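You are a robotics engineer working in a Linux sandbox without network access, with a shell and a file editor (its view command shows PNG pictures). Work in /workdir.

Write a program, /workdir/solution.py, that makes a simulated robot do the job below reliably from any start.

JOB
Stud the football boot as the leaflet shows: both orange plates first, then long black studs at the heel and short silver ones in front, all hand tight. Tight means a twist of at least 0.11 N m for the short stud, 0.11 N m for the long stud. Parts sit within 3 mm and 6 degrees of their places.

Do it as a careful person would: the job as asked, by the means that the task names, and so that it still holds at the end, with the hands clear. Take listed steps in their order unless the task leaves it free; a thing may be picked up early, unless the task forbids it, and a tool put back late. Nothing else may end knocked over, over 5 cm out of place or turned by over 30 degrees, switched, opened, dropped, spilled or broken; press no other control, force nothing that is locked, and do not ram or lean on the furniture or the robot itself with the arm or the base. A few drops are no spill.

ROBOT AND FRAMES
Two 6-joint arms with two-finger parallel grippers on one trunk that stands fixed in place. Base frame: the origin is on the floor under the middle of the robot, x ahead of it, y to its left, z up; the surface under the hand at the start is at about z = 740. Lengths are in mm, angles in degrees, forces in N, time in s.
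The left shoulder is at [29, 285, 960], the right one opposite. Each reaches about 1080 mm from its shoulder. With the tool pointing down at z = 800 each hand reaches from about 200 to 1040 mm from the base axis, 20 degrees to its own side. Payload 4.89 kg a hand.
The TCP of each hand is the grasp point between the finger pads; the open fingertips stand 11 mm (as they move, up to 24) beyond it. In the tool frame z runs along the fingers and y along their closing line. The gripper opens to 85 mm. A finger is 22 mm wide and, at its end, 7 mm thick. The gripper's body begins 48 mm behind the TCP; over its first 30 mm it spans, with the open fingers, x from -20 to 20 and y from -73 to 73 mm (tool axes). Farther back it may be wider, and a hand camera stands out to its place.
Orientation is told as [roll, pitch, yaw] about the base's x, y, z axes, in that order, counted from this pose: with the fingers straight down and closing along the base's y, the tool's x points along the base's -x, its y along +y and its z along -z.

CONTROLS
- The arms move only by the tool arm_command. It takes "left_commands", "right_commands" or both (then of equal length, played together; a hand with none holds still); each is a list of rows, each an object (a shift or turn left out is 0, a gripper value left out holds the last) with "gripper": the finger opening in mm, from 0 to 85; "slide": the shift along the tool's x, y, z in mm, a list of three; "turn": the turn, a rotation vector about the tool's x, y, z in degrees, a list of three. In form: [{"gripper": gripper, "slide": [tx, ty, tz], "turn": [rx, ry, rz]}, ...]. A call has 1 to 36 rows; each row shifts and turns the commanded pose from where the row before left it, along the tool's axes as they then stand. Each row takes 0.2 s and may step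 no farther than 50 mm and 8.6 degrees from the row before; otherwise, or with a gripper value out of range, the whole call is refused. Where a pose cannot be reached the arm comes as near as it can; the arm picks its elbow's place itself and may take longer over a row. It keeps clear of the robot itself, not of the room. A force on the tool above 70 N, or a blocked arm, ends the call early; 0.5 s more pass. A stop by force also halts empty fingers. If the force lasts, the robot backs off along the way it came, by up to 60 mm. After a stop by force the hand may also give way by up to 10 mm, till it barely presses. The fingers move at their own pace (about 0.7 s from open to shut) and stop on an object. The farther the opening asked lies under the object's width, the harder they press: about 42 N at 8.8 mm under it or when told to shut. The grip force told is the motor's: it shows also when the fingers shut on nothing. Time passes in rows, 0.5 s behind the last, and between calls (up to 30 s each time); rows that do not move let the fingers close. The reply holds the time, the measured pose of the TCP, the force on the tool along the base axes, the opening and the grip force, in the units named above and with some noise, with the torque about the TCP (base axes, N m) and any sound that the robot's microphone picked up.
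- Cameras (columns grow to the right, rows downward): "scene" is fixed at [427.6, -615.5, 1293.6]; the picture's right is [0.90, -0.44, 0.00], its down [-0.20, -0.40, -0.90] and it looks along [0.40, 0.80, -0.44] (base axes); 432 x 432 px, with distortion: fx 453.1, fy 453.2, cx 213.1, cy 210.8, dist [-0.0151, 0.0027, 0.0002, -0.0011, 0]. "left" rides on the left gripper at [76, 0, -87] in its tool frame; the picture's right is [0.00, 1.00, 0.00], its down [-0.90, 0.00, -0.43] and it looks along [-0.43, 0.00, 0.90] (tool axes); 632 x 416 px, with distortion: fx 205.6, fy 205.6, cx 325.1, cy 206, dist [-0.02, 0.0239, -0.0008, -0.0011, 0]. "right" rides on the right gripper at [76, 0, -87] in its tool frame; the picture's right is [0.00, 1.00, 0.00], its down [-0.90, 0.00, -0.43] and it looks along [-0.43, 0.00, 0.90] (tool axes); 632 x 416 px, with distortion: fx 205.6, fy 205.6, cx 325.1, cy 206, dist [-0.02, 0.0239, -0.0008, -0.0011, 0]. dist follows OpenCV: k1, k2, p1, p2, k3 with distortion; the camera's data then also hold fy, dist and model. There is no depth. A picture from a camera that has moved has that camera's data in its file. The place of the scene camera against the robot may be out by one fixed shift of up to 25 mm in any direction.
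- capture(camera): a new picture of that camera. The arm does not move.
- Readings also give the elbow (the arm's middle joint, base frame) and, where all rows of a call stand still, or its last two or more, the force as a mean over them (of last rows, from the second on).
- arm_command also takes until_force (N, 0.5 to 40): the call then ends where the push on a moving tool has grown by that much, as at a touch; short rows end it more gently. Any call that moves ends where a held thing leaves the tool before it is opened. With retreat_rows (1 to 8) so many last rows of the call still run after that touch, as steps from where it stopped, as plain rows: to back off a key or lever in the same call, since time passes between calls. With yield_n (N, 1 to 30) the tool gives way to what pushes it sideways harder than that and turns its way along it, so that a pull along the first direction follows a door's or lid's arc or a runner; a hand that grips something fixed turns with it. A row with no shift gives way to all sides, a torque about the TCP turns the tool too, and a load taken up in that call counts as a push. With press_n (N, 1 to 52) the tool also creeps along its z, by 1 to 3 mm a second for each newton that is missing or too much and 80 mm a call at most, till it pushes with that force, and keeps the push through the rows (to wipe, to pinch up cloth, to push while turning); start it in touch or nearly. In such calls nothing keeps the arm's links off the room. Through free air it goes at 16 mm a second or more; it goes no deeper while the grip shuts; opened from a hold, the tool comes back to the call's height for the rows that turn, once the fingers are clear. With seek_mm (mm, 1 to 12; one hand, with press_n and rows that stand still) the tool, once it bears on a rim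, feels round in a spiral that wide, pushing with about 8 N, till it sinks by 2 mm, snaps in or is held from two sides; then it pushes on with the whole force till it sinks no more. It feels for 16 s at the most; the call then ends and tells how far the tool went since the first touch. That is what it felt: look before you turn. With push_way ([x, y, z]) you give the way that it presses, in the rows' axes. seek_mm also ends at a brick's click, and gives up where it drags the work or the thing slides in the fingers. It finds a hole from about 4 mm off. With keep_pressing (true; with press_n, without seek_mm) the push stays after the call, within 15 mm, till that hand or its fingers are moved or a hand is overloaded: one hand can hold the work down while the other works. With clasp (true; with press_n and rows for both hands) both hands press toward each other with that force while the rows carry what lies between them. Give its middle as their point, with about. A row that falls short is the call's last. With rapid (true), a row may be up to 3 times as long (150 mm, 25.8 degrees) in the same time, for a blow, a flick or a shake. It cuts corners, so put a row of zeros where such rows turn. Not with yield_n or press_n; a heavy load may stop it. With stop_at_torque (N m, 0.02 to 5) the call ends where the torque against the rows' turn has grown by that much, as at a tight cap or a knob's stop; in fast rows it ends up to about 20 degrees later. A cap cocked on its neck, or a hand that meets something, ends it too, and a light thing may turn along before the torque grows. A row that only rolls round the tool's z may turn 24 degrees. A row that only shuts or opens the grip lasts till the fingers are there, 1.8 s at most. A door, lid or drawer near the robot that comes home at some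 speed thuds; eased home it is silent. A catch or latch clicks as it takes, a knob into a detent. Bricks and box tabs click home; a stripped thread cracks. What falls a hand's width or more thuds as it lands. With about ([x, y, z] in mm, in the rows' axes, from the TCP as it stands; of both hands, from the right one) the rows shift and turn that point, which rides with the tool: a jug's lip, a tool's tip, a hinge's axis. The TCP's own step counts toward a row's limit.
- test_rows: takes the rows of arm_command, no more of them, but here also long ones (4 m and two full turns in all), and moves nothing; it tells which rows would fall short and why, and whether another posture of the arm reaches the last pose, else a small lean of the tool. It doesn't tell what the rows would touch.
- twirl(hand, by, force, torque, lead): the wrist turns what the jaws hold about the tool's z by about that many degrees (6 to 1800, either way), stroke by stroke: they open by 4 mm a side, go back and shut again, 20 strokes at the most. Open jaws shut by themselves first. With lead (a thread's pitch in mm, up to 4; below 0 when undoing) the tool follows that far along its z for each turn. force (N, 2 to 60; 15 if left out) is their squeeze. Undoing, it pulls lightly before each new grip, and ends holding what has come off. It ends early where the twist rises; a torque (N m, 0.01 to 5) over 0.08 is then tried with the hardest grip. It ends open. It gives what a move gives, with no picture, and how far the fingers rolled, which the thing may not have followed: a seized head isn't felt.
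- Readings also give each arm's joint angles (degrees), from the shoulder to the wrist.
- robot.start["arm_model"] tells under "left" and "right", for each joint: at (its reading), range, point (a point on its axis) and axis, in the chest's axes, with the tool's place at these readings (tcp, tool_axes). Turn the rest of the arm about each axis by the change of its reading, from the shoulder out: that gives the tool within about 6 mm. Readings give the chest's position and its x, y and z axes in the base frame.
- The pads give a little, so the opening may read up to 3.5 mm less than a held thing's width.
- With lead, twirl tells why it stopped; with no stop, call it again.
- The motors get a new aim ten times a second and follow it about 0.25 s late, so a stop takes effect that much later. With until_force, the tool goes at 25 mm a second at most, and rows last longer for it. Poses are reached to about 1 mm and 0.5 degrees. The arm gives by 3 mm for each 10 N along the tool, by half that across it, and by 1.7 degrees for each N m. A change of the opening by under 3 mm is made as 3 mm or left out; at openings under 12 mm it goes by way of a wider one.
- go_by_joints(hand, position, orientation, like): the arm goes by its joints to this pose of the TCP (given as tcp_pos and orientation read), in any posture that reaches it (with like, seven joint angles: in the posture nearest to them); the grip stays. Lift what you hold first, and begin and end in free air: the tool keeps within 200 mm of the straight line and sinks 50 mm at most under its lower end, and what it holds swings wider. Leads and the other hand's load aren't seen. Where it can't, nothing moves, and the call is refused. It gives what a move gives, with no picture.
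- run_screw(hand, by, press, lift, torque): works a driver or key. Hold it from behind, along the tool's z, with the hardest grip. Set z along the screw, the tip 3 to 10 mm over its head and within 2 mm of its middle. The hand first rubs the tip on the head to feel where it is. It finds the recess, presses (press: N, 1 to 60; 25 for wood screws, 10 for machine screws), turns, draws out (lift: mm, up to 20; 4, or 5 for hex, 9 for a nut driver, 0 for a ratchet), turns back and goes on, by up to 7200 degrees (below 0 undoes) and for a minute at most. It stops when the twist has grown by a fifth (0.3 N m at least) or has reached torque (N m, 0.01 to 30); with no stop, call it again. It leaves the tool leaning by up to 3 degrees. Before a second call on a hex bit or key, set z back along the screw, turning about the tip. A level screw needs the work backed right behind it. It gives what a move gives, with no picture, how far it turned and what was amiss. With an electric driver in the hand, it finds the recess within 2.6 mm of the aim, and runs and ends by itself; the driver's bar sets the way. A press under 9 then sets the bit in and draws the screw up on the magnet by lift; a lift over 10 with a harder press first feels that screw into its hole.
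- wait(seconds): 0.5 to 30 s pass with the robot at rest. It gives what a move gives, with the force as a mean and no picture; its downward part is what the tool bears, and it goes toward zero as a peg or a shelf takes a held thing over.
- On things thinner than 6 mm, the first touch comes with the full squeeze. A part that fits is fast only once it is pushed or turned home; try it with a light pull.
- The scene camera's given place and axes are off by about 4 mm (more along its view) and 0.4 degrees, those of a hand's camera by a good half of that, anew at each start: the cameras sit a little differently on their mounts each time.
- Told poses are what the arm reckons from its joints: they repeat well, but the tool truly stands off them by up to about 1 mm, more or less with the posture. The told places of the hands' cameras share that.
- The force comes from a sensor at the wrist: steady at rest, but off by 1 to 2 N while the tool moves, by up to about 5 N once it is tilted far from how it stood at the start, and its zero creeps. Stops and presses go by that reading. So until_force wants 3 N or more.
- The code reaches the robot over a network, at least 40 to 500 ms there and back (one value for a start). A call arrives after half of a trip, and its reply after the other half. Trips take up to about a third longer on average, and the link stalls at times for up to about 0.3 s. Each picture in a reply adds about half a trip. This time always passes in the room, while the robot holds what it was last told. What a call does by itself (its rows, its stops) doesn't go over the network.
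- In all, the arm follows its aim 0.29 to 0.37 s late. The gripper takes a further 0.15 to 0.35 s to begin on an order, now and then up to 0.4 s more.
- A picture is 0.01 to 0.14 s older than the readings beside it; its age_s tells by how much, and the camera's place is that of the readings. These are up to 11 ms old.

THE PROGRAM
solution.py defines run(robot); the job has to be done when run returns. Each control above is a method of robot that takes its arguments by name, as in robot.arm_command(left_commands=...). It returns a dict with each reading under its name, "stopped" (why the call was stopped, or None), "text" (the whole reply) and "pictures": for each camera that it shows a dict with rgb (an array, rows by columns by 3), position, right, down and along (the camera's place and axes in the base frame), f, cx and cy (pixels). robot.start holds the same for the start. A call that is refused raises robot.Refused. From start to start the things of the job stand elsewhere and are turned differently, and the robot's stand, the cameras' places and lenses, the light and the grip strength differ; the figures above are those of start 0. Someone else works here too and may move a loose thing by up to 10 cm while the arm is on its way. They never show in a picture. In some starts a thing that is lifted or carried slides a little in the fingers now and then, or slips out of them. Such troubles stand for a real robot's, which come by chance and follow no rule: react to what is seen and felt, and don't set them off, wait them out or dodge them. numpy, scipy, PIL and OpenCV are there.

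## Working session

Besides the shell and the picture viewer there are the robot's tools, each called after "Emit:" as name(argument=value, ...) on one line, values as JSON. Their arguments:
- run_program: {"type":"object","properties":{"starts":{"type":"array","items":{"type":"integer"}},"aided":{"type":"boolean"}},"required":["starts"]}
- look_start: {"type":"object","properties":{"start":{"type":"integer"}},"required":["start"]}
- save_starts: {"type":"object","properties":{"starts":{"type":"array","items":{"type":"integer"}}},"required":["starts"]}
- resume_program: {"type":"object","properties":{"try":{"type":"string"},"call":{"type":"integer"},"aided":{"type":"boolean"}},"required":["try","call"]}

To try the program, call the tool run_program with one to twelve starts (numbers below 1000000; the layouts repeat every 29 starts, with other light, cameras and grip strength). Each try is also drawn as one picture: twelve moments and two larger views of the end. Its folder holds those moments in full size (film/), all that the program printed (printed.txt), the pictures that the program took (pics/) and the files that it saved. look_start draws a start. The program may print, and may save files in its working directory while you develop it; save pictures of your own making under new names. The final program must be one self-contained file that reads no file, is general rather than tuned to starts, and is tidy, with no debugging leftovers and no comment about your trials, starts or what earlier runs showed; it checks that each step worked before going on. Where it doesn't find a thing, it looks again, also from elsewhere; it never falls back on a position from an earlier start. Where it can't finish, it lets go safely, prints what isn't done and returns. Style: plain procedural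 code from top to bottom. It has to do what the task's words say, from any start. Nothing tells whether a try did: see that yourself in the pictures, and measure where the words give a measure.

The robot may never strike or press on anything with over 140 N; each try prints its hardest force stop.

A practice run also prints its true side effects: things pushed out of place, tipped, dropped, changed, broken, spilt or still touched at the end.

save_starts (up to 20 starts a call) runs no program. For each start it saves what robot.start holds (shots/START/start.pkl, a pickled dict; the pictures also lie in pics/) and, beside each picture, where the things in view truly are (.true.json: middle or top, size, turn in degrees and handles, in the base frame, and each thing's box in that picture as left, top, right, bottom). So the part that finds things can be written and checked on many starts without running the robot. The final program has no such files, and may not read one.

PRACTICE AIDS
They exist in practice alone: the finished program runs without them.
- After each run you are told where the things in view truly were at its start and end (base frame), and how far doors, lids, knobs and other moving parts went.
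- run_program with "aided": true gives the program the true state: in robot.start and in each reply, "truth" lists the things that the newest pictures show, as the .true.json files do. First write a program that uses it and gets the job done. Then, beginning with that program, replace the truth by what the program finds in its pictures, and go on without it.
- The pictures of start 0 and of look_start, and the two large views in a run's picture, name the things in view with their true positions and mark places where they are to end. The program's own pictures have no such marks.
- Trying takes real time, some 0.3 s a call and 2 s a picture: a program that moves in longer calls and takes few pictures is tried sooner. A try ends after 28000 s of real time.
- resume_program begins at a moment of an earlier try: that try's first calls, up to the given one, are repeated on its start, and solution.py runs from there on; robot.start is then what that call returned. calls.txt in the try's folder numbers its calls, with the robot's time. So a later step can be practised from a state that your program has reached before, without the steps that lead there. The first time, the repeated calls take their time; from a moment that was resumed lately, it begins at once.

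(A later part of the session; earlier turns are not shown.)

```bash
cd /workdir; ls; wc -l src/*; cat src/10_head.py src/20_motion.py
```

```text
dev
mk.sh
pics
runs
shots
solution.py
src
start0
v
   95 src/10_head.py
  374 src/20_motion.py
  171 src/30_vision.py
   82 src/35_plates_seen.py
  130 src/40_studs_seen.py
  145 src/50_search.py
  168 src/60_handling.py
  122 src/65_plates.py
  223 src/70_studs.py
   56 src/90_run.py
 1566 total
"""Stud a football boot: forefoot plate, heel plate, four short studs, two long studs.

Lengths are in mm and angles in degrees, in the robot's base frame. A hand's pose is
[x, y, z, yaw, lean]: the TCP, the heading of the hand (its camera is behind it), and
how far the fingers point forward from straight down. The closing line is always level.
"""
import itertools

import cv2
import numpy as np
from scipy.ndimage import map_coordinates
from scipy.spatial.transform import Rotation

HANDS = ("left", "right")
UP = np.array([0.0, 0.0, 1.0])
DOWN_AXES = np.diag([-1.0, 1.0, -1.0])

# Heights of the table, of the stand's foot, of the tops of the wooden boards and of the sole.
TABLE, STAND, BOARD, SOLE = 740.0, 752.0, 760.0, 890.0
PLATE_THICKNESS = 5.0
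MOUTH = SOLE + PLATE_THICKNESS
TRAVEL = 965.0
HOVER = 28.0
WRIST_RADIUS = 72.0

# The boot in its own frame: x toward the toe, from the middle of the forefoot sockets.
SOCKETS = np.array([[-144, -18], [-144, 22], [-29, -27], [-29, 27], [29, -26], [29, 20]], float)
# Bolts and the collar of the stand, which shine like studs.
BOLTS = np.array([[-160, -35], [-160, 35], [-20, -35], [-20, 35], [-124, -16]], float)
# Rows of x, the sole's two edges, and the height of the boot's lowest point.
BOOT_SHAPE = np.array([[-187, -6, 8, 812], [-180, -24, 24, 803], [-165, -38, 34, 800],
                       [-140, -46, 37, 800], [-70, -45, 37, 800], [-35, -50, 44, 808],
                       [10, -52, 52, 820], [40, -46, 51, 829], [65, -32, 42, 838],
                       [80, -16, 28, 852], [88, 0, 10, 864]], float)

# The two walls of the corner in which the boot stands: the heading toward each, and its distance.
WALLS = np.array([[45, 393], [135, 467]], float)

# Places round the boot from which the table is searched.
LOOKOUTS = np.array([[170, -60], [-310, -60], [-60, -190], [200, 60], [-280, 60], [330, -130], [-60, 20]], float)

# The plates' outlines and holes, about their middles.
FOREFOOT = np.array([[-45, -31.8], [-36.3, -40.5], [32.5, -38.8], [45, -26.5], [45, 24.5], [35, 34.8], [-36.3, 42.8], [-45, 34]])
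HEEL = np.array([[-33, -12], [-18.5, -22], [18.5, -22], [33, -12], [33, 12], [18.5, 22], [-18.5, 22], [-33, 12]])
FOREFOOT_HOLES, HEEL_HOLES = SOCKETS[2:] + [0, 1.5], np.array([[-20, 0], [20, 0]], float)
QUARTER_TURN = np.array([[0, -1], [1, 0]])
RIB_HEIGHT, SIDE_GRIP, TIPPING_TURN = 11.0, 24.0, 105.0

# The plates in each way that they can be gripped, with the fingers closing along y on the origin:
# their shape, the height that the fingertips stay above, and their place and yaws on the boot.
PLATE_ORDER = ("forefoot", "heel")
PLATES = {
    "forefoot": {"outline": FOREFOOT, "holes": FOREFOOT_HOLES, "ledge": 5.8, "place": [0, -1.5], "yaws": [0]},
    "forefoot crosswise": {"outline": FOREFOOT @ QUARTER_TURN, "holes": FOREFOOT_HOLES @ QUARTER_TURN,
                           "ledge": 5.8, "place": [0, -1.5], "yaws": [90]},
    "forefoot upside down": {"outline": FOREFOOT[::-1] * [1, -1] - [SIDE_GRIP, 2],
                             "holes": FOREFOOT_HOLES * [1, -1] - [SIDE_GRIP, 2], "ledge": -8.0},
    "heel": {"outline": HEEL, "holes": HEEL_HOLES, "ledge": 0.0, "place": [-144, 2], "yaws": [90, 270]},
    "heel crosswise": {"outline": HEEL @ QUARTER_TURN, "holes": HEEL_HOLES @ QUARTER_TURN,
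                       "ledge": 0.0, "place": [-144, 2], "yaws": [0, 180]}}
PLATE_LEANS = (0, 8, -8, 16, -16, 24, -24)

# How wide each part is where it is gripped, and how far the fingers open for it.
WIDTH = {"forefoot": 10.0, "forefoot crosswise": 26.0, "forefoot upside down": 76.0,
         "heel": 44.0, "heel crosswise": 66.0, "short": 18.0, "long": 18.0}
OPENING = {"forefoot": 32.0, "forefoot crosswise": 46.0, "forefoot upside down": 85.0,
           "heel": 62.0, "heel crosswise": 82.0, "short": 32.0, "long": 32.0}

# The studs: which go where, their length above the flange's underside, their thread, and the
# ways they can rest, as tilts: standing, leaning on the flange, lying, and head down.
STUD_ORDER = [(2, "short"), (3, "short"), (4, "short"), (5, "short"), (0, "long"), (1, "long")]
STUD_LENGTH = {"short": 15.0, "long": 20.0}
THREAD_LENGTH, THREAD_PITCH, THREAD_TURN = 4.0, 0.8, 1540.0
STANDING, LEANING, LYING, HEAD_DOWN = 0.0, 27.0, 98.0, 180.0
RESTING_TILTS = {"short": (STANDING, LEANING, LYING, 114.0, 149.0, HEAD_DOWN),
                 "long": (STANDING, LEANING, LYING, HEAD_DOWN)}

# Twists in N m: a stud is snug, tight with a margin, or too stiff to go on by pinching.
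SNUG, TIGHT, STIFF = 0.08, 0.125, 0.2
STROKE_OPENING = 23.5
FINGERTIP_PRESS = 45.0

# Sideways offsets to try when a part does not go home at once.
NUDGES = np.array([[0, 0], [1, 0], [-1, 0], [0, 1], [0, -1], [1, 1], [-1, -1], [1, -1], [-1, 1]], float)

# Size and enlargement of the patch of a picture in which a stud is measured.
PATCH, ZOOM = 360, 3

STATE = {}


class Trouble(Exception):
    """A step did not go as planned; the message says how."""


# ---------------------------------------------------------------- geometry

def unit(v):
    return v / np.linalg.norm(v, axis=-1, keepdims=True)


def heading(angle):
    """Level unit vector(s) at this angle from the base's x."""
    angle = np.radians(angle)
    return np.stack([np.cos(angle), np.sin(angle), 0 * angle], -1)


def bearing(v):
    return np.degrees(np.arctan2(v[1], v[0]))


def wrap(angle, middle=0.0):
    return (angle - middle + 180.0) % 360.0 - 180.0 + middle


def upright(yaw, lean):
    """Unit vector(s) that point up from a thing with this yaw and lean."""
    lean = np.radians(lean)[..., None]
    return np.cos(lean) * UP - np.sin(lean) * heading(yaw)


def placed(points, poses):
    """Points of a thing's own frame in the base frame, for one pose of the thing or many."""
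    poses = np.asarray(poses, float)[..., None, :]
    yaw, lean = poses[..., 3], poses[..., 4]
    return (poses[..., :3] + points[..., :1] * upright(yaw, lean - 90)
            + points[..., 1:2] * heading(yaw + 90) + points[..., 2:] * upright(yaw, lean))


def at_height(points, z):
    return np.column_stack([points, np.full(len(points), z)])


def circle(radius, count):
    return radius * heading(np.arange(count) * 360.0 / count)


def axes_of(pose):
    return Rotation.from_euler("yz", [-pose[4], pose[3]], degrees=True).as_matrix() @ DOWN_AXES


def shifted(pose, shift):
    return np.concatenate([pose[:3] + shift, pose[3:]])


def holding(point, yaw, lean, offset):
    """The hand's pose at which a point with this offset in the tool frame lies here."""
    pose = np.append(point, [yaw, lean])
    return shifted(pose, -axes_of(pose) @ offset)


def flipped(pose):
    """The pose turned by half a turn about its own upright."""
    return pose * [1, 1, 1, 1, -1] + [0, 0, 0, 180, 0]


def distance(a, b):
    """Level distance of two places."""
    return np.hypot(a[0] - b[0], a[1] - b[1])


def climb(score, start, steps, reach=1, halvings=5):
    """Maximise a score that takes many rows of parameters, on ever finer grids."""
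    best, steps = np.array(start, float), np.array(steps, float)
    while halvings:
        grid = itertools.product(*[range(-reach, reach + 1) if step else [0] for step in steps])
        tried = best + np.array(list(grid)) * steps
        scores, reach = score(tried), 1
        if scores.max() > scores[len(scores) // 2] + 1e-4:
            best = tried[scores.argmax()]
        else:
            steps, halvings = steps / 2, halvings - 1
    return best, scores.max()


# ---------------------------------------------------------------- the arms

def arm_sizes(start, hand):
    """Shoulder, side offset and link lengths of an arm, from the robot's own model."""
    model = start["arm_model"][hand]
    point, across = np.array(model["point"]), np.array(model["axis"][1])
    links = np.diff(point[[1, 3, 4]], axis=0)
    links -= np.outer(links @ across, across)
    return {"shoulder": point[0] + start["chest position"],
            "offset": (point[6] - point[0]) @ across,
            "length": np.linalg.norm(links, axis=1).sum(),
            "wrist": np.linalg.norm(point[6] - point[5] - ((point[6] - point[5]) @ model["axis"][6])
                                    * np.array(model["axis"][6])),
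            "hand": abs((model["tcp"] - point[5]) @ model["axis"][6])}


def posture(hand, pose):
    """Stretch left in the arm, roll of the last joint, the arm's heading, and its wrist joints."""
    arm, axes = STATE["arms"][hand], axes_of(pose)
    wrist = pose[:3] - arm["hand"] * axes[:, 2]
    away = (wrist - arm["shoulder"])[:2]
    ahead = bearing(away) - np.degrees(np.arcsin(arm["offset"] / max(np.hypot(*away), 200.0)))
    side = heading(ahead + 90)
    outward = unit(np.cross(axes[:, 2], side))
    inner = wrist - arm["wrist"] * outward
    span = inner - arm["shoulder"]
    roll = np.degrees(np.arctan2(-axes[:, 1] @ outward, -axes[:, 0] @ outward))
    return {"slack": arm["length"] - np.hypot(span @ heading(ahead), span[2]),
            "roll": wrap(roll, pose[3] - ahead), "ahead": ahead,
            "joints": np.array([wrist, inner, inner - arm["offset"] * side])}


def ahead_at(hand, point):
    """The yaw at which the hand points along its arm, above this point."""
    return posture(hand, np.array([point[0], point[1], TRAVEL, 0, 0]))["ahead"]


def reachable(hand, pose, slack=8.0):
    found = posture(hand, pose)
    return found["slack"] >= slack and abs(found["roll"]) <= 168


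def wall_gaps(points):
    """How far the nearest of these points is from each wall."""
    return STATE["wall_distances"] - (points @ STATE["wall_normals"].T).max(0)


def within_reach(hand, pose):
    """The pose, drawn in as far as the arm's length and the walls ask."""
    for _ in range(4):
        found = posture(hand, pose)
        pose = shifted(pose, -max(0.0, 7.0 - found["slack"]) * heading(found["ahead"])
                       - np.maximum(0.0, WRIST_RADIUS + 6 - wall_gaps(found["joints"])) @ STATE["wall_normals"])
    return pose


# ---------------------------------------------------------------- moving

def reading(hand, name):
    return np.array(STATE["reply"][hand + "_" + name], float)


def measured_axes(hand):
    return Rotation.from_euler("xyz", reading(hand, "orientation"), degrees=True).as_matrix() @ DOWN_AXES


def aim(hand):
    return STATE["aim"][hand].copy()


def measured_pose(hand):
    axes, place = measured_axes(hand), reading(hand, "tcp_pos")
    yaw = wrap(bearing(axes[:, 1]) - 90, ahead_at(hand, place))
    return np.append(place, [yaw, np.degrees(np.arctan2(axes[:, 2] @ heading(yaw), -axes[2, 2]))])


def take_measured_as_aim(hand):
    STATE["aim"][hand], STATE["aim_axes"][hand] = measured_pose(hand), measured_axes(hand)


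def off_aim(hand):
    """How far the hand is from its aim: the shift in mm, or twice the turn in degrees."""
    turn = Rotation.from_matrix(STATE["aim_axes"][hand].T @ measured_axes(hand)).magnitude()
    return max(np.linalg.norm(reading(hand, "tcp_pos") - aim(hand)[:3]), 2 * np.degrees(turn))


def between(start, end, step, turn):
    """Evenly spaced poses from after start to end."""
    count = max(np.linalg.norm(end[:3] - start[:3]) / step, np.hypot(*(end - start)[3:]) / turn, 1)
    return list(np.linspace(start, end, int(np.ceil(count)) + 1)[1:])


def along(poses, step=45.0, turn=8.0):
    return [pose for start, end in zip(poses, poses[1:]) for pose in between(start, end, step, turn)]


def play(hand, steps, **options):
    """Run steps that are poses or finger openings. Returns why a call was stopped, if one was."""
    for first in range(0, len(steps), 36):
        poses, axes, rows = [aim(hand)], STATE["aim_axes"][hand], []
        for step in steps[first:first + 36]:
            if np.ndim(step) == 0:
                rows.append({"gripper": float(step)})
                continue
            turn = Rotation.from_matrix(axes.T @ axes_of(step)).as_rotvec(degrees=True)
            rows.append({"slide": ((step[:3] - poses[-1][:3]) @ axes).round(4).tolist(), "turn": turn.round(4).tolist()})
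            poses, axes = poses + [step], axes_of(step)
        try:
            STATE["reply"] = STATE["robot"].arm_command(**{hand + "_commands": rows}, **options)
        except STATE["robot"].Refused as refusal:
            raise Trouble("the robot refused a move (%s)" % refusal) from None
        STATE["aim"][hand], STATE["aim_axes"][hand] = poses[-1], axes
        stopped = STATE["reply"]["stopped"]
        if stopped and len(poses) > 1:
            passed = np.array(along(poses, 0.2, 0.2))
            pose = passed[np.linalg.norm(passed - measured_pose(hand), axis=1).argmin()]
            STATE["aim"][hand], STATE["aim_axes"][hand] = pose, axes_of(pose)
        if off_aim(hand) > 20:
            stopped = stopped or "the arm fell short"
        if off_aim(hand) > 7:
            take_measured_as_aim(hand)
        if aim(hand)[2] > TRAVEL - 2:
            STATE["way_out"][hand] = []
        if stopped:
            return stopped
    return None


def move(hand, *poses, step=45.0, opening=None, **options):
    """Go through free air in straight lines, and come to rest at the last pose."""
    if off_aim(hand) > 1.5:
        take_measured_as_aim(hand)
    first = [] if opening is None else [opening]
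    stopped = play(hand, first + along([aim(hand), *poses], step) + [poses[-1]], **options)
    if stopped:
        raise Trouble(stopped)


def arrive(hand, pose):
    """Go a short way to a pose, and correct what the arm missed."""
    move(hand, pose, step=15)
    miss = pose[:3] - reading(hand, "tcp_pos")
    if np.hypot(*miss[:2]) > 0.8:
        play(hand, [shifted(pose, 0.8 * miss)] * 2)
        STATE["aim"][hand] = pose


def feel(hand, shift, force=4.0):
    """Move slowly by this shift; True if something was touched on the way."""
    return bool(play(hand, along([aim(hand), shifted(aim(hand), shift)], 2.0), until_force=force))


def aloft(hand, pose):
    """The pose at a height at which the hand clears everything on the table."""
    return within_reach(hand, shifted(pose, max(0.0, TRAVEL - pose[2]) * UP))


def travel(hand, way, opening=None):
    """Leave by the way the hand came, cross over and come down along this way.
    Among the things on the table the hand goes slowly, and stops at a touch."""
    make_way_for(hand)
    rise(hand, aloft(hand, way[0]), opening=opening)
    STATE["way_out"][hand] = way[::-1]
    poses = along([aim(hand), *way], 25)
    low = [pose for pose in poses if pose[2] < min(way[-1][2] + 30, BOARD + 80)]
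    move(hand, *poses[:len(poses) - len(low)])
    if low:
        move(hand, *low, until_force=12.0)


def rise(hand, *poses, opening=None):
    way = [aim(hand)] + [pose for pose in STATE["way_out"][hand] if pose[2] > aim(hand)[2] + 2]
    way.append(aloft(hand, way[-1]))
    move(hand, *along(way, 25), *[within_reach(hand, pose) for pose in along([way[-1], *poses], 40, 7.9)])
    if opening is not None and abs(reading(hand, "finger_gap") - opening) > 3:
        play(hand, [opening])


def rest_pose(hand):
    return np.append(STATE["arms"][hand]["shoulder"] * [1, 0.95, 1] + [440, 0, 120], [0, 0])


def park(hand):
    if np.linalg.norm(aim(hand) - rest_pose(hand)) > 20:
        rise(hand, rest_pose(hand))


def make_way_for(hand):
    park(HANDS[hand == "left"])


# ---------------------------------------------------------------- keeping clear

def fingertip(opening):
    """How far the fingertips stand beyond the TCP; they swing on links 57 mm long."""
    return np.sqrt(57.15 ** 2 - (opening / 2 - 5.5) ** 2) - 32.85


def hand_boxes(opening):
    """Boxes (low and high corner) round the hand's half with y > 0, in the tool frame."""
    y, tip = opening / 2, fingertip(opening)
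    return np.array([[[-11, y, tip - 38], [11, y + 7, tip]],
                     [[-9, y, tip - 45], [9, y + 12.5, tip - 7]],
                     [[-14, y, tip - 62], [14, y + 34, tip - 42]],
                     [[-20, y - 4, tip - 78], [20, min(y + 45, 73), tip - 62]],
                     [[-20, 0, -88], [20, min(y + 53, 73), -48]],
                     [[-36, 0, -290], [36, 22, -98]],
                     [[-22, 0, -290], [22, 40, -88]],
                     [[-31, 0, -290], [31, 31, -98]],
                     [[-56, 0, -123], [-28, 16, -83]],
                     [[64, 0, -118], [90, 22, -82]],
                     [[40, 0, -125], [101, 22, -98]]], float)


def box_corners(boxes):
    return np.stack([boxes[:, pick, [0, 1, 2]] for pick in itertools.product((0, 1), repeat=3)], 1)


def clearance(hand, pose, opening, cloud):
    """Distance of the hand and wrist from the table, the walls and a cloud of points.
    The fingers, whose place is known best, are allowed 5 mm closer than the rest."""
    axes, boxes = axes_of(pose), hand_boxes(opening)
    credit = np.where(np.arange(len(boxes)) < 2, 5.0, 0.0)
    local = (cloud - pose[:3]) @ axes
    local[:, 1] = np.abs(local[:, 1])
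    local = local[(np.abs(local[:, 0]) < 130) & (local[:, 1] < 105) & (local[:, 2] < 55)]
    outside = np.maximum(np.maximum(boxes[:, :1] - local, local - boxes[:, 1:]), 0)
    to_cloud = np.linalg.norm(outside, axis=2).min(1, initial=99.0)
    corners = box_corners(boxes)
    to_table = (corners @ axes[2]).min(1) + pose[2] - TABLE
    inside = np.where(to_cloud > 0, 1.0, 0.0)
    joints = posture(hand, pose)["joints"]
    to_wrist = min(np.linalg.norm(cloud - joints[:, None], axis=2).min(), joints[:, 2].min() - TABLE, *wall_gaps(joints))
    to_walls = wall_gaps(pose[:3] + np.vstack([*corners, *(corners * [1, -1, 1])]) @ axes.T) - 10
    return min(*(np.minimum(to_cloud, to_table) + credit * inside), to_wrist - WRIST_RADIUS, *to_walls)


def on_boot(points):
    return placed(np.array(points, float), STATE["boot"])


def boot_points():
    """Points on the boot's surface, in its own frame."""
    points = []
    for x in np.arange(BOOT_SHAPE[0, 0], BOOT_SHAPE[-1, 0] + 1, 5.5):
        near, far, low = (np.interp(x, BOOT_SHAPE[:, 0], BOOT_SHAPE[:, k]) for k in (1, 2, 3))
        for angle in np.radians(np.arange(0, 181, 12)):
            points.append([x, (near + far + (far - near) * np.cos(angle)) / 2,
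                           SOLE - 15 - (SOLE - 15 - low) * np.sqrt(abs(np.sin(angle)))])
        points += [[x, y, SOLE] for y in np.linspace(near, far, 9)]
    return points


def stud_cloud(place, length=20.0):
    return place + np.vstack([circle(9.5, 12) + UP, circle(8.7, 12) + 9 * UP, circle(6.5, 8) + length * UP])


def fixed_cloud():
    """Points on the boot with what has been fitted to it, on its stand, and on the leaflet behind it."""
    points = boot_points()
    points += [[x, y, STAND] for x in range(-172, 3, 12) for y in range(-52, 53, 13)]
    points += [p + [-105, 0, z] for p in circle(26, 12) for z in range(755, 805, 12)]
    points += [[x, 170 + 0.8 * rise, TABLE + rise] for x in range(-270, 200, 20) for rise in range(0, 280, 20)]
    for name in PLATE_ORDER:
        if name in STATE["done"]:
            points += list(placed(plate_edges(name)[0], [*PLATES[name]["place"], MOUTH, PLATES[name]["yaws"][0], 0]))
    if "forefoot" in STATE["done"]:
        points += [[x, y, MOUTH + z] for x in np.linspace(-13, 13, 7) for y in (-6.5, 3.5) for z in (3, 7, 11)]
    for number, kind in STUD_ORDER:
        if number in STATE["done"]:
            points += list(stud_cloud(np.append(SOCKETS[number], MOUTH), STUD_LENGTH[kind]))
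    return on_boot(points)


def is_clear(hand, pose, opening, cloud):
    return reachable(hand, pose) and clearance(hand, pose, opening, cloud) >= 5.5


def has_failed(hand, pose):
    """Whether this hand has run into trouble on its way to much the same pose."""
    return any(np.linalg.norm((pose - failed) * [1, 1, 1, 0.6, 1]) < 12 for failed in STATE["failed"][hand])


def way_in(hand, pose, opening, cloud):
    """Poses from aloft down to a little before this pose along which the hand stays clear, or None."""
    if has_failed(hand, pose) or not is_clear(hand, pose, opening, cloud):
        return None
    forward = axes_of(pose)[:, 2]
    for back in (0, 50, 110, 180) if pose[4] else (0,):
        entry = within_reach(hand, shifted(pose, -(HOVER + back) * forward))
        way = [aloft(hand, entry), entry, within_reach(hand, shifted(pose, -HOVER * forward))]
        if all(clearance(hand, passed, opening, cloud) >= 5.5 for passed in along(way + [pose], 14)):
            return way
    return None
```

```bash
cd /workdir; cat src/50_search.py src/60_handling.py
```

```text
# ---------------------------------------------------------------- searching

def look_from(hand, pose):
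    travel(hand, [within_reach(hand, pose)], 85)
    return look(hand)


def note_boot(boot):
    normals = heading(boot[3] + WALLS[:, 0])
    STATE.update(boot=boot, wall_normals=normals, wall_distances=WALLS[:, 1] + normals @ boot[:3])


def find_boot():
    for hand, y, z in (("left", 200, 1080), ("right", -100, 1080), ("left", 380, 1060), ("right", 60, 1040),
                       ("left", 60, 1040), ("right", -300, 1060)):
        boot = boot_in(look_from(hand, np.array([700, y, z, 0, 15.0])))
        if boot is not None:
            note_boot(boot)
            for hand in HANDS:
                measure_boot(hand)
            return True
    raise Trouble("no picture shows the boot's sockets")


def measure_boot(hand):
    """Measure the boot as this hand sees it."""
    middle = on_boot([[-57, 0, 945]])[0]
    views = [look_from(hand, np.append(middle + 35 * heading(yaw), [yaw, 0]))
             for yaw in ahead_at(hand, middle) + np.array([135, 45, -45, -135])]
    boot, camera_shift, quality = fit_sockets(views, STATE["boot"])
    if quality < 0.2:
        raise Trouble("its sockets do not show from near by")
    note_boot(boot)
    STATE["boots"][hand] = boot
    STATE["mount"][hand][:2] += camera_shift


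def overviews():
    """Pictures of the table from one lookout after another, the nearest to where the part was last seen first."""
    places, near = on_boot(at_height(LOOKOUTS, 1000)), STATE["last_seen"]
    choices = itertools.product(range(len(places)), (0, 150, -150))
    for index, turn in sorted(choices, key=lambda choice: distance(places[choice[0]], near) + abs(choice[1])):
        hand = "left" if LOOKOUTS[index, 0] < -100 else "right"
        STATE["overview"] = look_from(hand, np.append(places[index], [ahead_at(hand, places[index]) + turn, 0]))
        yield STATE["overview"]


def find_plate(name):
    """A plate's pose, wherever it lies."""
    for view in overviews():
        for rough in plate_spots(view, name):
            pose, quality = locate_plate(view, name, rough, 9)
            if quality > 0.12 and TABLE <= pose[2] < MOUTH + 15:
                STATE["last_seen"] = pose[:3]
                return pose * [1, 1, 1, 1, 0]
    raise Trouble("no picture shows the %s plate" % name)


def in_sight(eye, point, cloud):
    ray = unit(eye - point)
    depth = (cloud - point) @ ray
    aside = np.linalg.norm(cloud - point - depth[:, None] * ray, axis=1)
    return not ((depth > 12) & (depth < np.linalg.norm(eye - point)) & (aside < np.minimum(depth / 3, 14))).any()


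def close_views(hand, point, cloud):
    """Two pictures of a point from near by and from directions well apart."""
    views, ahead = [], ahead_at(hand, point)
    for back, lean, turn in itertools.product((60, 95, 150, 240), (0, -15, 15, 30, -35),
                                              (0, 60, -60, 105, -105, 150, -150)):
        pose = holding(point, ahead + turn, lean, np.array([0, 0, back]))
        eye = pose[:3] + axes_of(pose) @ STATE["mount"][hand]
        apart = all(unit(eye - point) @ unit(view["position"] - point) < 0.85 for view in views)
        way = apart and in_sight(eye, point, cloud) and way_in(hand, pose, 50, cloud)
        if way:
            STATE["failed"][hand].append(pose)
            travel(hand, way + [pose], 50)
            STATE["failed"][hand].pop()
            views.append(look(hand))
        if len(views) == 2:
            break
    return views


def rest_height(kind, tilt):
    """How high the middle of a resting stud's flange is above the ground."""
    length, tilt = STUD_LENGTH[kind], np.radians(tilt)
    profile = np.array([[-THREAD_LENGTH, 2.5], [0.2, 9.8], [9.5, 8.7], [length - 0.9, 6.5], [length, 5.0]])
    return (profile @ [-np.cos(tilt), np.sin(tilt)]).max()


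def surroundings(views, place):
    """Points on everything near a place that a hand could run into."""
    boards = np.append(place[:2], BOARD) + lattice(110, 2.0)
    wood = cv2.morphologyEx(is_wood(views, boards).reshape(111, 111).astype(np.uint8), cv2.MORPH_OPEN, np.ones((3, 3)))
    wood = cv2.dilate(wood, cv2.getStructuringElement(cv2.MORPH_ELLIPSE, (5, 5)))
    inner = cv2.erode(wood, np.ones((3, 3)))
    inner[::3, ::3] = 0
    studs = [stud_cloud(middle - 8 * UP) for middle in STATE["studs"] if distance(middle, place) > 16]
    return np.vstack([fixed_cloud(), boards[(wood > inner).ravel()], *studs])


def inspect_stud(overview, kind, middle):
    """From close views: the stud's pose, the height of the ground under it and what surrounds it."""
    STATE["studs"] = [other for other in STATE["studs"] if distance(other, middle) > 10]
    views = close_views(overview["hand"], middle, surroundings([overview], middle))
    if not views:
        return None
    heights = (SOLE + 12,) if middle[2] > SOLE else (TABLE + 11, BOARD + 9)
    fits = [fit for z in heights for fit in fit_stud(views, kind, on_level(overview, project(overview, middle), z)[0],
                                                     RESTING_TILTS[kind], 9, 7.5)]
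    score, stud = max(fits, key=lambda fit: fit[0])
    log("   stud", kind, r1(middle), r1(stud), [(int(p[4]), round(float(s), 1)) for s, p in fits], len(views))
    if score < 24 or stud_kind(views, stud_middle(kind, stud)) != kind:
        return None
    if any(np.linalg.norm(stud[:3] - socket_of(overview["hand"], number)) < 10 for number in STATE["turned"]):
        return None
    height = rest_height(kind, stud[4])
    rests = [(ground, ground + height) for ground in (TABLE, STAND, BOARD, SOLE, MOUTH)]
    if stud[4] == STANDING:
        rests = [(BOARD, BOARD)] + [rest for rest in rests if rest[0] != STAND or stud[2] < BOARD - 3]
    ground, z = min(rests, key=lambda rest: abs(rest[1] - stud[2]))
    if abs(z - stud[2]) > 4 and stud[2] > TABLE + height:
        ground, z = stud[2] - height, stud[2]
    middle = stud_middle(kind, shifted(stud, (z - stud[2]) * UP))
    stud = fit_stud(views, kind, middle, stud[4:], 4.5, 0, stud[3] + np.arange(-10, 11, 10))[0][1]
    return stud, ground, surroundings(views + [overview], stud)


def find_stud(kind):
    """The first loose stud of this kind that close views confirm."""
    for view in overviews():
        spots = stud_spots(view, SOLE) + stud_spots(view, BOARD)
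        log("   spots", [(round(float(s)), k[0], r1(m, 0)) for s, k, m in spots])
        for _, seen_kind, middle in spots:
            if seen_kind == kind and all(np.linalg.norm(middle - place) > 12 for place in STATE["no_stud"]):
                STATE["studs"] = [other for score, _, other in spots if score > 27]
                found = inspect_stud(view, kind, middle)
                if found:
                    return found
                STATE["no_stud"].append(middle)
    STATE["no_stud"] = []
    raise Trouble("no picture shows a loose %s stud" % kind)


# ---------------------------------------------------------------- taking and putting down
# A hold tells which hand has which part: the part's origin in the tool frame, the hand's
# lean less the part's, and whether the part points the opposite way to the hand.

def hold_of(hand, name, pose, part):
    reverse = abs(wrap(part[3] - pose[3])) > 90
    return {"hand": hand, "name": name, "reverse": reverse,
            "offset": ((part[:3] - pose[:3]) @ axes_of(pose)) * [1, 0, 1],
            "angle": wrap(pose[4] - (flipped(part) if reverse else part)[4])}


def held_pose(hold):
    """Where the held part is now."""
    pose = measured_pose(hold["hand"])
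    part = shifted(pose, measured_axes(hold["hand"]) @ hold["offset"]) - [0, 0, 0, 0, hold["angle"]]
    return flipped(part) if hold["reverse"] else part


def carrying(hold, part):
    """The hand's pose at which the held part has this pose."""
    part = flipped(part) if hold["reverse"] else part
    yaw = wrap(part[3], ahead_at(hold["hand"], part))
    return holding(part[:3], yaw, wrap(part[4] + hold["angle"]), hold["offset"])


def pad_offset(name, across, *placings):
    """Where a point of a part lies in the tool frame when the pads reach as far over it as they may.
    Each placing is the hand's lean and the point's height above the lowest that a finger may come."""
    beyond = [(11 * abs(np.sin(lean)) - across * np.sin(lean) - height) / np.cos(lean)
              for lean, height in ((np.radians(lean), height) for lean, height in placings)]
    return np.array([across, 0, fingertip(WIDTH[name]) + max(-5.0, *beyond)])


def grips(hand, name):
    return abs(reading(hand, "finger_gap") - WIDTH[name]) < 5.5


def refit(view, name, part, partly_hidden):
    """A resting part's pose, measured afresh near where it should be, or None if it is not there."""
    if name in PLATES:
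        pose, quality = locate_plate(view, name, part, 3.5)
        log("   refit", name, r1(pose - part, 2), r1(quality, 2))
        return pose if quality > 0.11 else None
    score, pose = fit_stud([view], name, stud_middle(name, part), part[4:], 4.5, 0, part[3:4])[0]
    log("   refit", name, r1(pose - part), r1(score), partly_hidden)
    if score > 20:
        return pose
    return part if partly_hidden and score > 8 else None


def take(hold, part, squeezed, way, cloud):
    """Come along the way, see that the part is still there, and grip it.
    The part's second pose is the one that the closing fingers will turn it to."""
    hand, name = hold["hand"], hold["name"]
    STATE["failed"][hand].append(carrying(hold, squeezed))
    travel(hand, way, OPENING[name])
    view = look(hand)
    seen = refit(view, name, part, not in_sight(view["position"], part[:3], cloud))
    if seen is None or distance(seen, part) > 7:
        raise Trouble("it is no longer where it was seen")
    seen = squeezed + seen - part
    pose = carrying(hold, np.append(seen[:4], squeezed[4]))
    forward = axes_of(pose)[:, 2]
    move(hand, shifted(pose, -16 * forward), step=10)
    if feel(hand, 16 * forward):
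        if np.linalg.norm(aim(hand) - pose) > 7:
            raise Trouble("the fingers met something on their way to it")
        move(hand, shifted(aim(hand), (fingertip(OPENING[name]) - fingertip(WIDTH[name]) - 0.5) * forward))
    play(hand, [0.0])
    if not grips(hand, name):
        raise Trouble("the fingers missed it")
    STATE["failed"][hand].pop()
    STATE["hold"] = hold_of(hand, name, measured_pose(hand), seen)


def lift(hand):
    move(hand, shifted(aim(hand), 10 * UP), step=5)


def let_go(hand, opening):
    play(hand, [opening])
    STATE["hold"] = None
    take_measured_as_aim(hand)


def free_places():
    """Places on the bare table that both hands reach, the handiest first."""
    view = STATE["overview"]
    bare, points = from_above(view, (sum(tints(view)) < 0.2) * past_boot(view), TABLE, 3.0)
    room = 3.0 * cv2.distanceTransform((bare > 0.5).astype(np.uint8), cv2.DIST_L2, 5)
    handy = on_boot([[-60, -170, TABLE]])[0]
    places = [point for point in points[::8, ::8][room[::8, ::8] > 62]
              if all(distance(point, stud) > 62 for stud in STATE["studs"])
              and all(reachable(hand, np.append(point + 30 * UP, [ahead_at(hand, point), 0]), 15) for hand in HANDS)]
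    return sorted(places, key=lambda place: distance(place, handy))[:25]


def staging_tilt(angle):
    """The most upright tilt at which a stud held at this angle can be put down, and the hand's lean for it."""
    for rest in (STANDING, LEANING, LYING, HEAD_DOWN):
        tilt = -rest if angle > 0 else rest
        lean = np.clip(wrap(tilt + angle), -32, 32)
        if abs(wrap(tilt + angle) - lean) <= {STANDING: 0, LEANING: 16, LYING: 30, HEAD_DOWN: 90}[rest]:
            return rest, lean


def way_to_rest(hold):
    """How to put a held part down: the hand's lean, the height of the part's origin, and the hand's turns
    from its arm's heading, the best first. An upside-down plate is stood on its rear edge to tip over
    if the hand can turn that far, and otherwise laid so that a hand can come in low from the side."""
    name, angle, turns = hold["name"], hold["angle"], (0, 30, -30, 90, -90, 160, -160)
    if name == "forefoot upside down":
        if angle < -35 and not hold["reverse"]:
            return angle + TIPPING_TURN, SIDE_GRIP + 44, turns
        return angle, RIB_HEIGHT, (90, -90, 60, -60, 120, -120)
    if name in PLATES:
        return angle, 0.0, turns
    rest, lean = staging_tilt(angle)
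    return lean, rest_height(name, rest), turns if lean >= angle else turns[::-1]


def set_down():
    """Put the held part on a free place of the table, from where either hand can take it."""
    hold = STATE["hold"]
    hand, opening = hold["hand"], OPENING[hold["name"]]
    lean, height, turns = way_to_rest(hold)
    for place in free_places():
        cloud = surroundings([STATE["overview"]], place)
        for turn in turns:
            pose = holding(place + (height + 8) * UP, ahead_at(hand, place) + turn, lean, hold["offset"])
            way = is_clear(hand, pose, opening, cloud) and way_in(hand, shifted(pose, 10 * UP), opening, cloud)
            if way:
                travel(hand, [within_reach(hand, shifted(way[0], height * UP)), *way, shifted(pose, 10 * UP)])
                feel(hand, -26 * UP)
                let_go(hand, opening)
                STATE["last_seen"] = place
                rise(hand)
                return
    raise Trouble("there is no free place to put it down")


def lower_and_release():
    """Put down what is held: on a free place, or else right below. If it is gone, note where."""
    hand, name = STATE["hold"]["hand"], STATE["hold"]["name"]
    for put_down in (set_down, lambda: feel(hand, (TABLE - aim(hand)[2]) * UP)):
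        play(hand, [0.0])
        if STATE["hold"] and reading(hand, "finger_gap") > 3:
            try:
                put_down()
                break
            except Trouble:
                take_measured_as_aim(hand)
    if STATE["hold"]:
        STATE["last_seen"] = aim(hand)[:3]
        let_go(hand, OPENING[name])


def withdraw():
    """After trouble: free the fingers and lift both hands clear."""
    if STATE["hold"]:
        lower_and_release()
    for hand in HANDS:
        if reading(hand, "grasp_force") > 5:
            let_go(hand, min(85.0, reading(hand, "finger_gap") + 7))
        if aim(hand)[2] < TRAVEL - 2:
            rise(hand)
```

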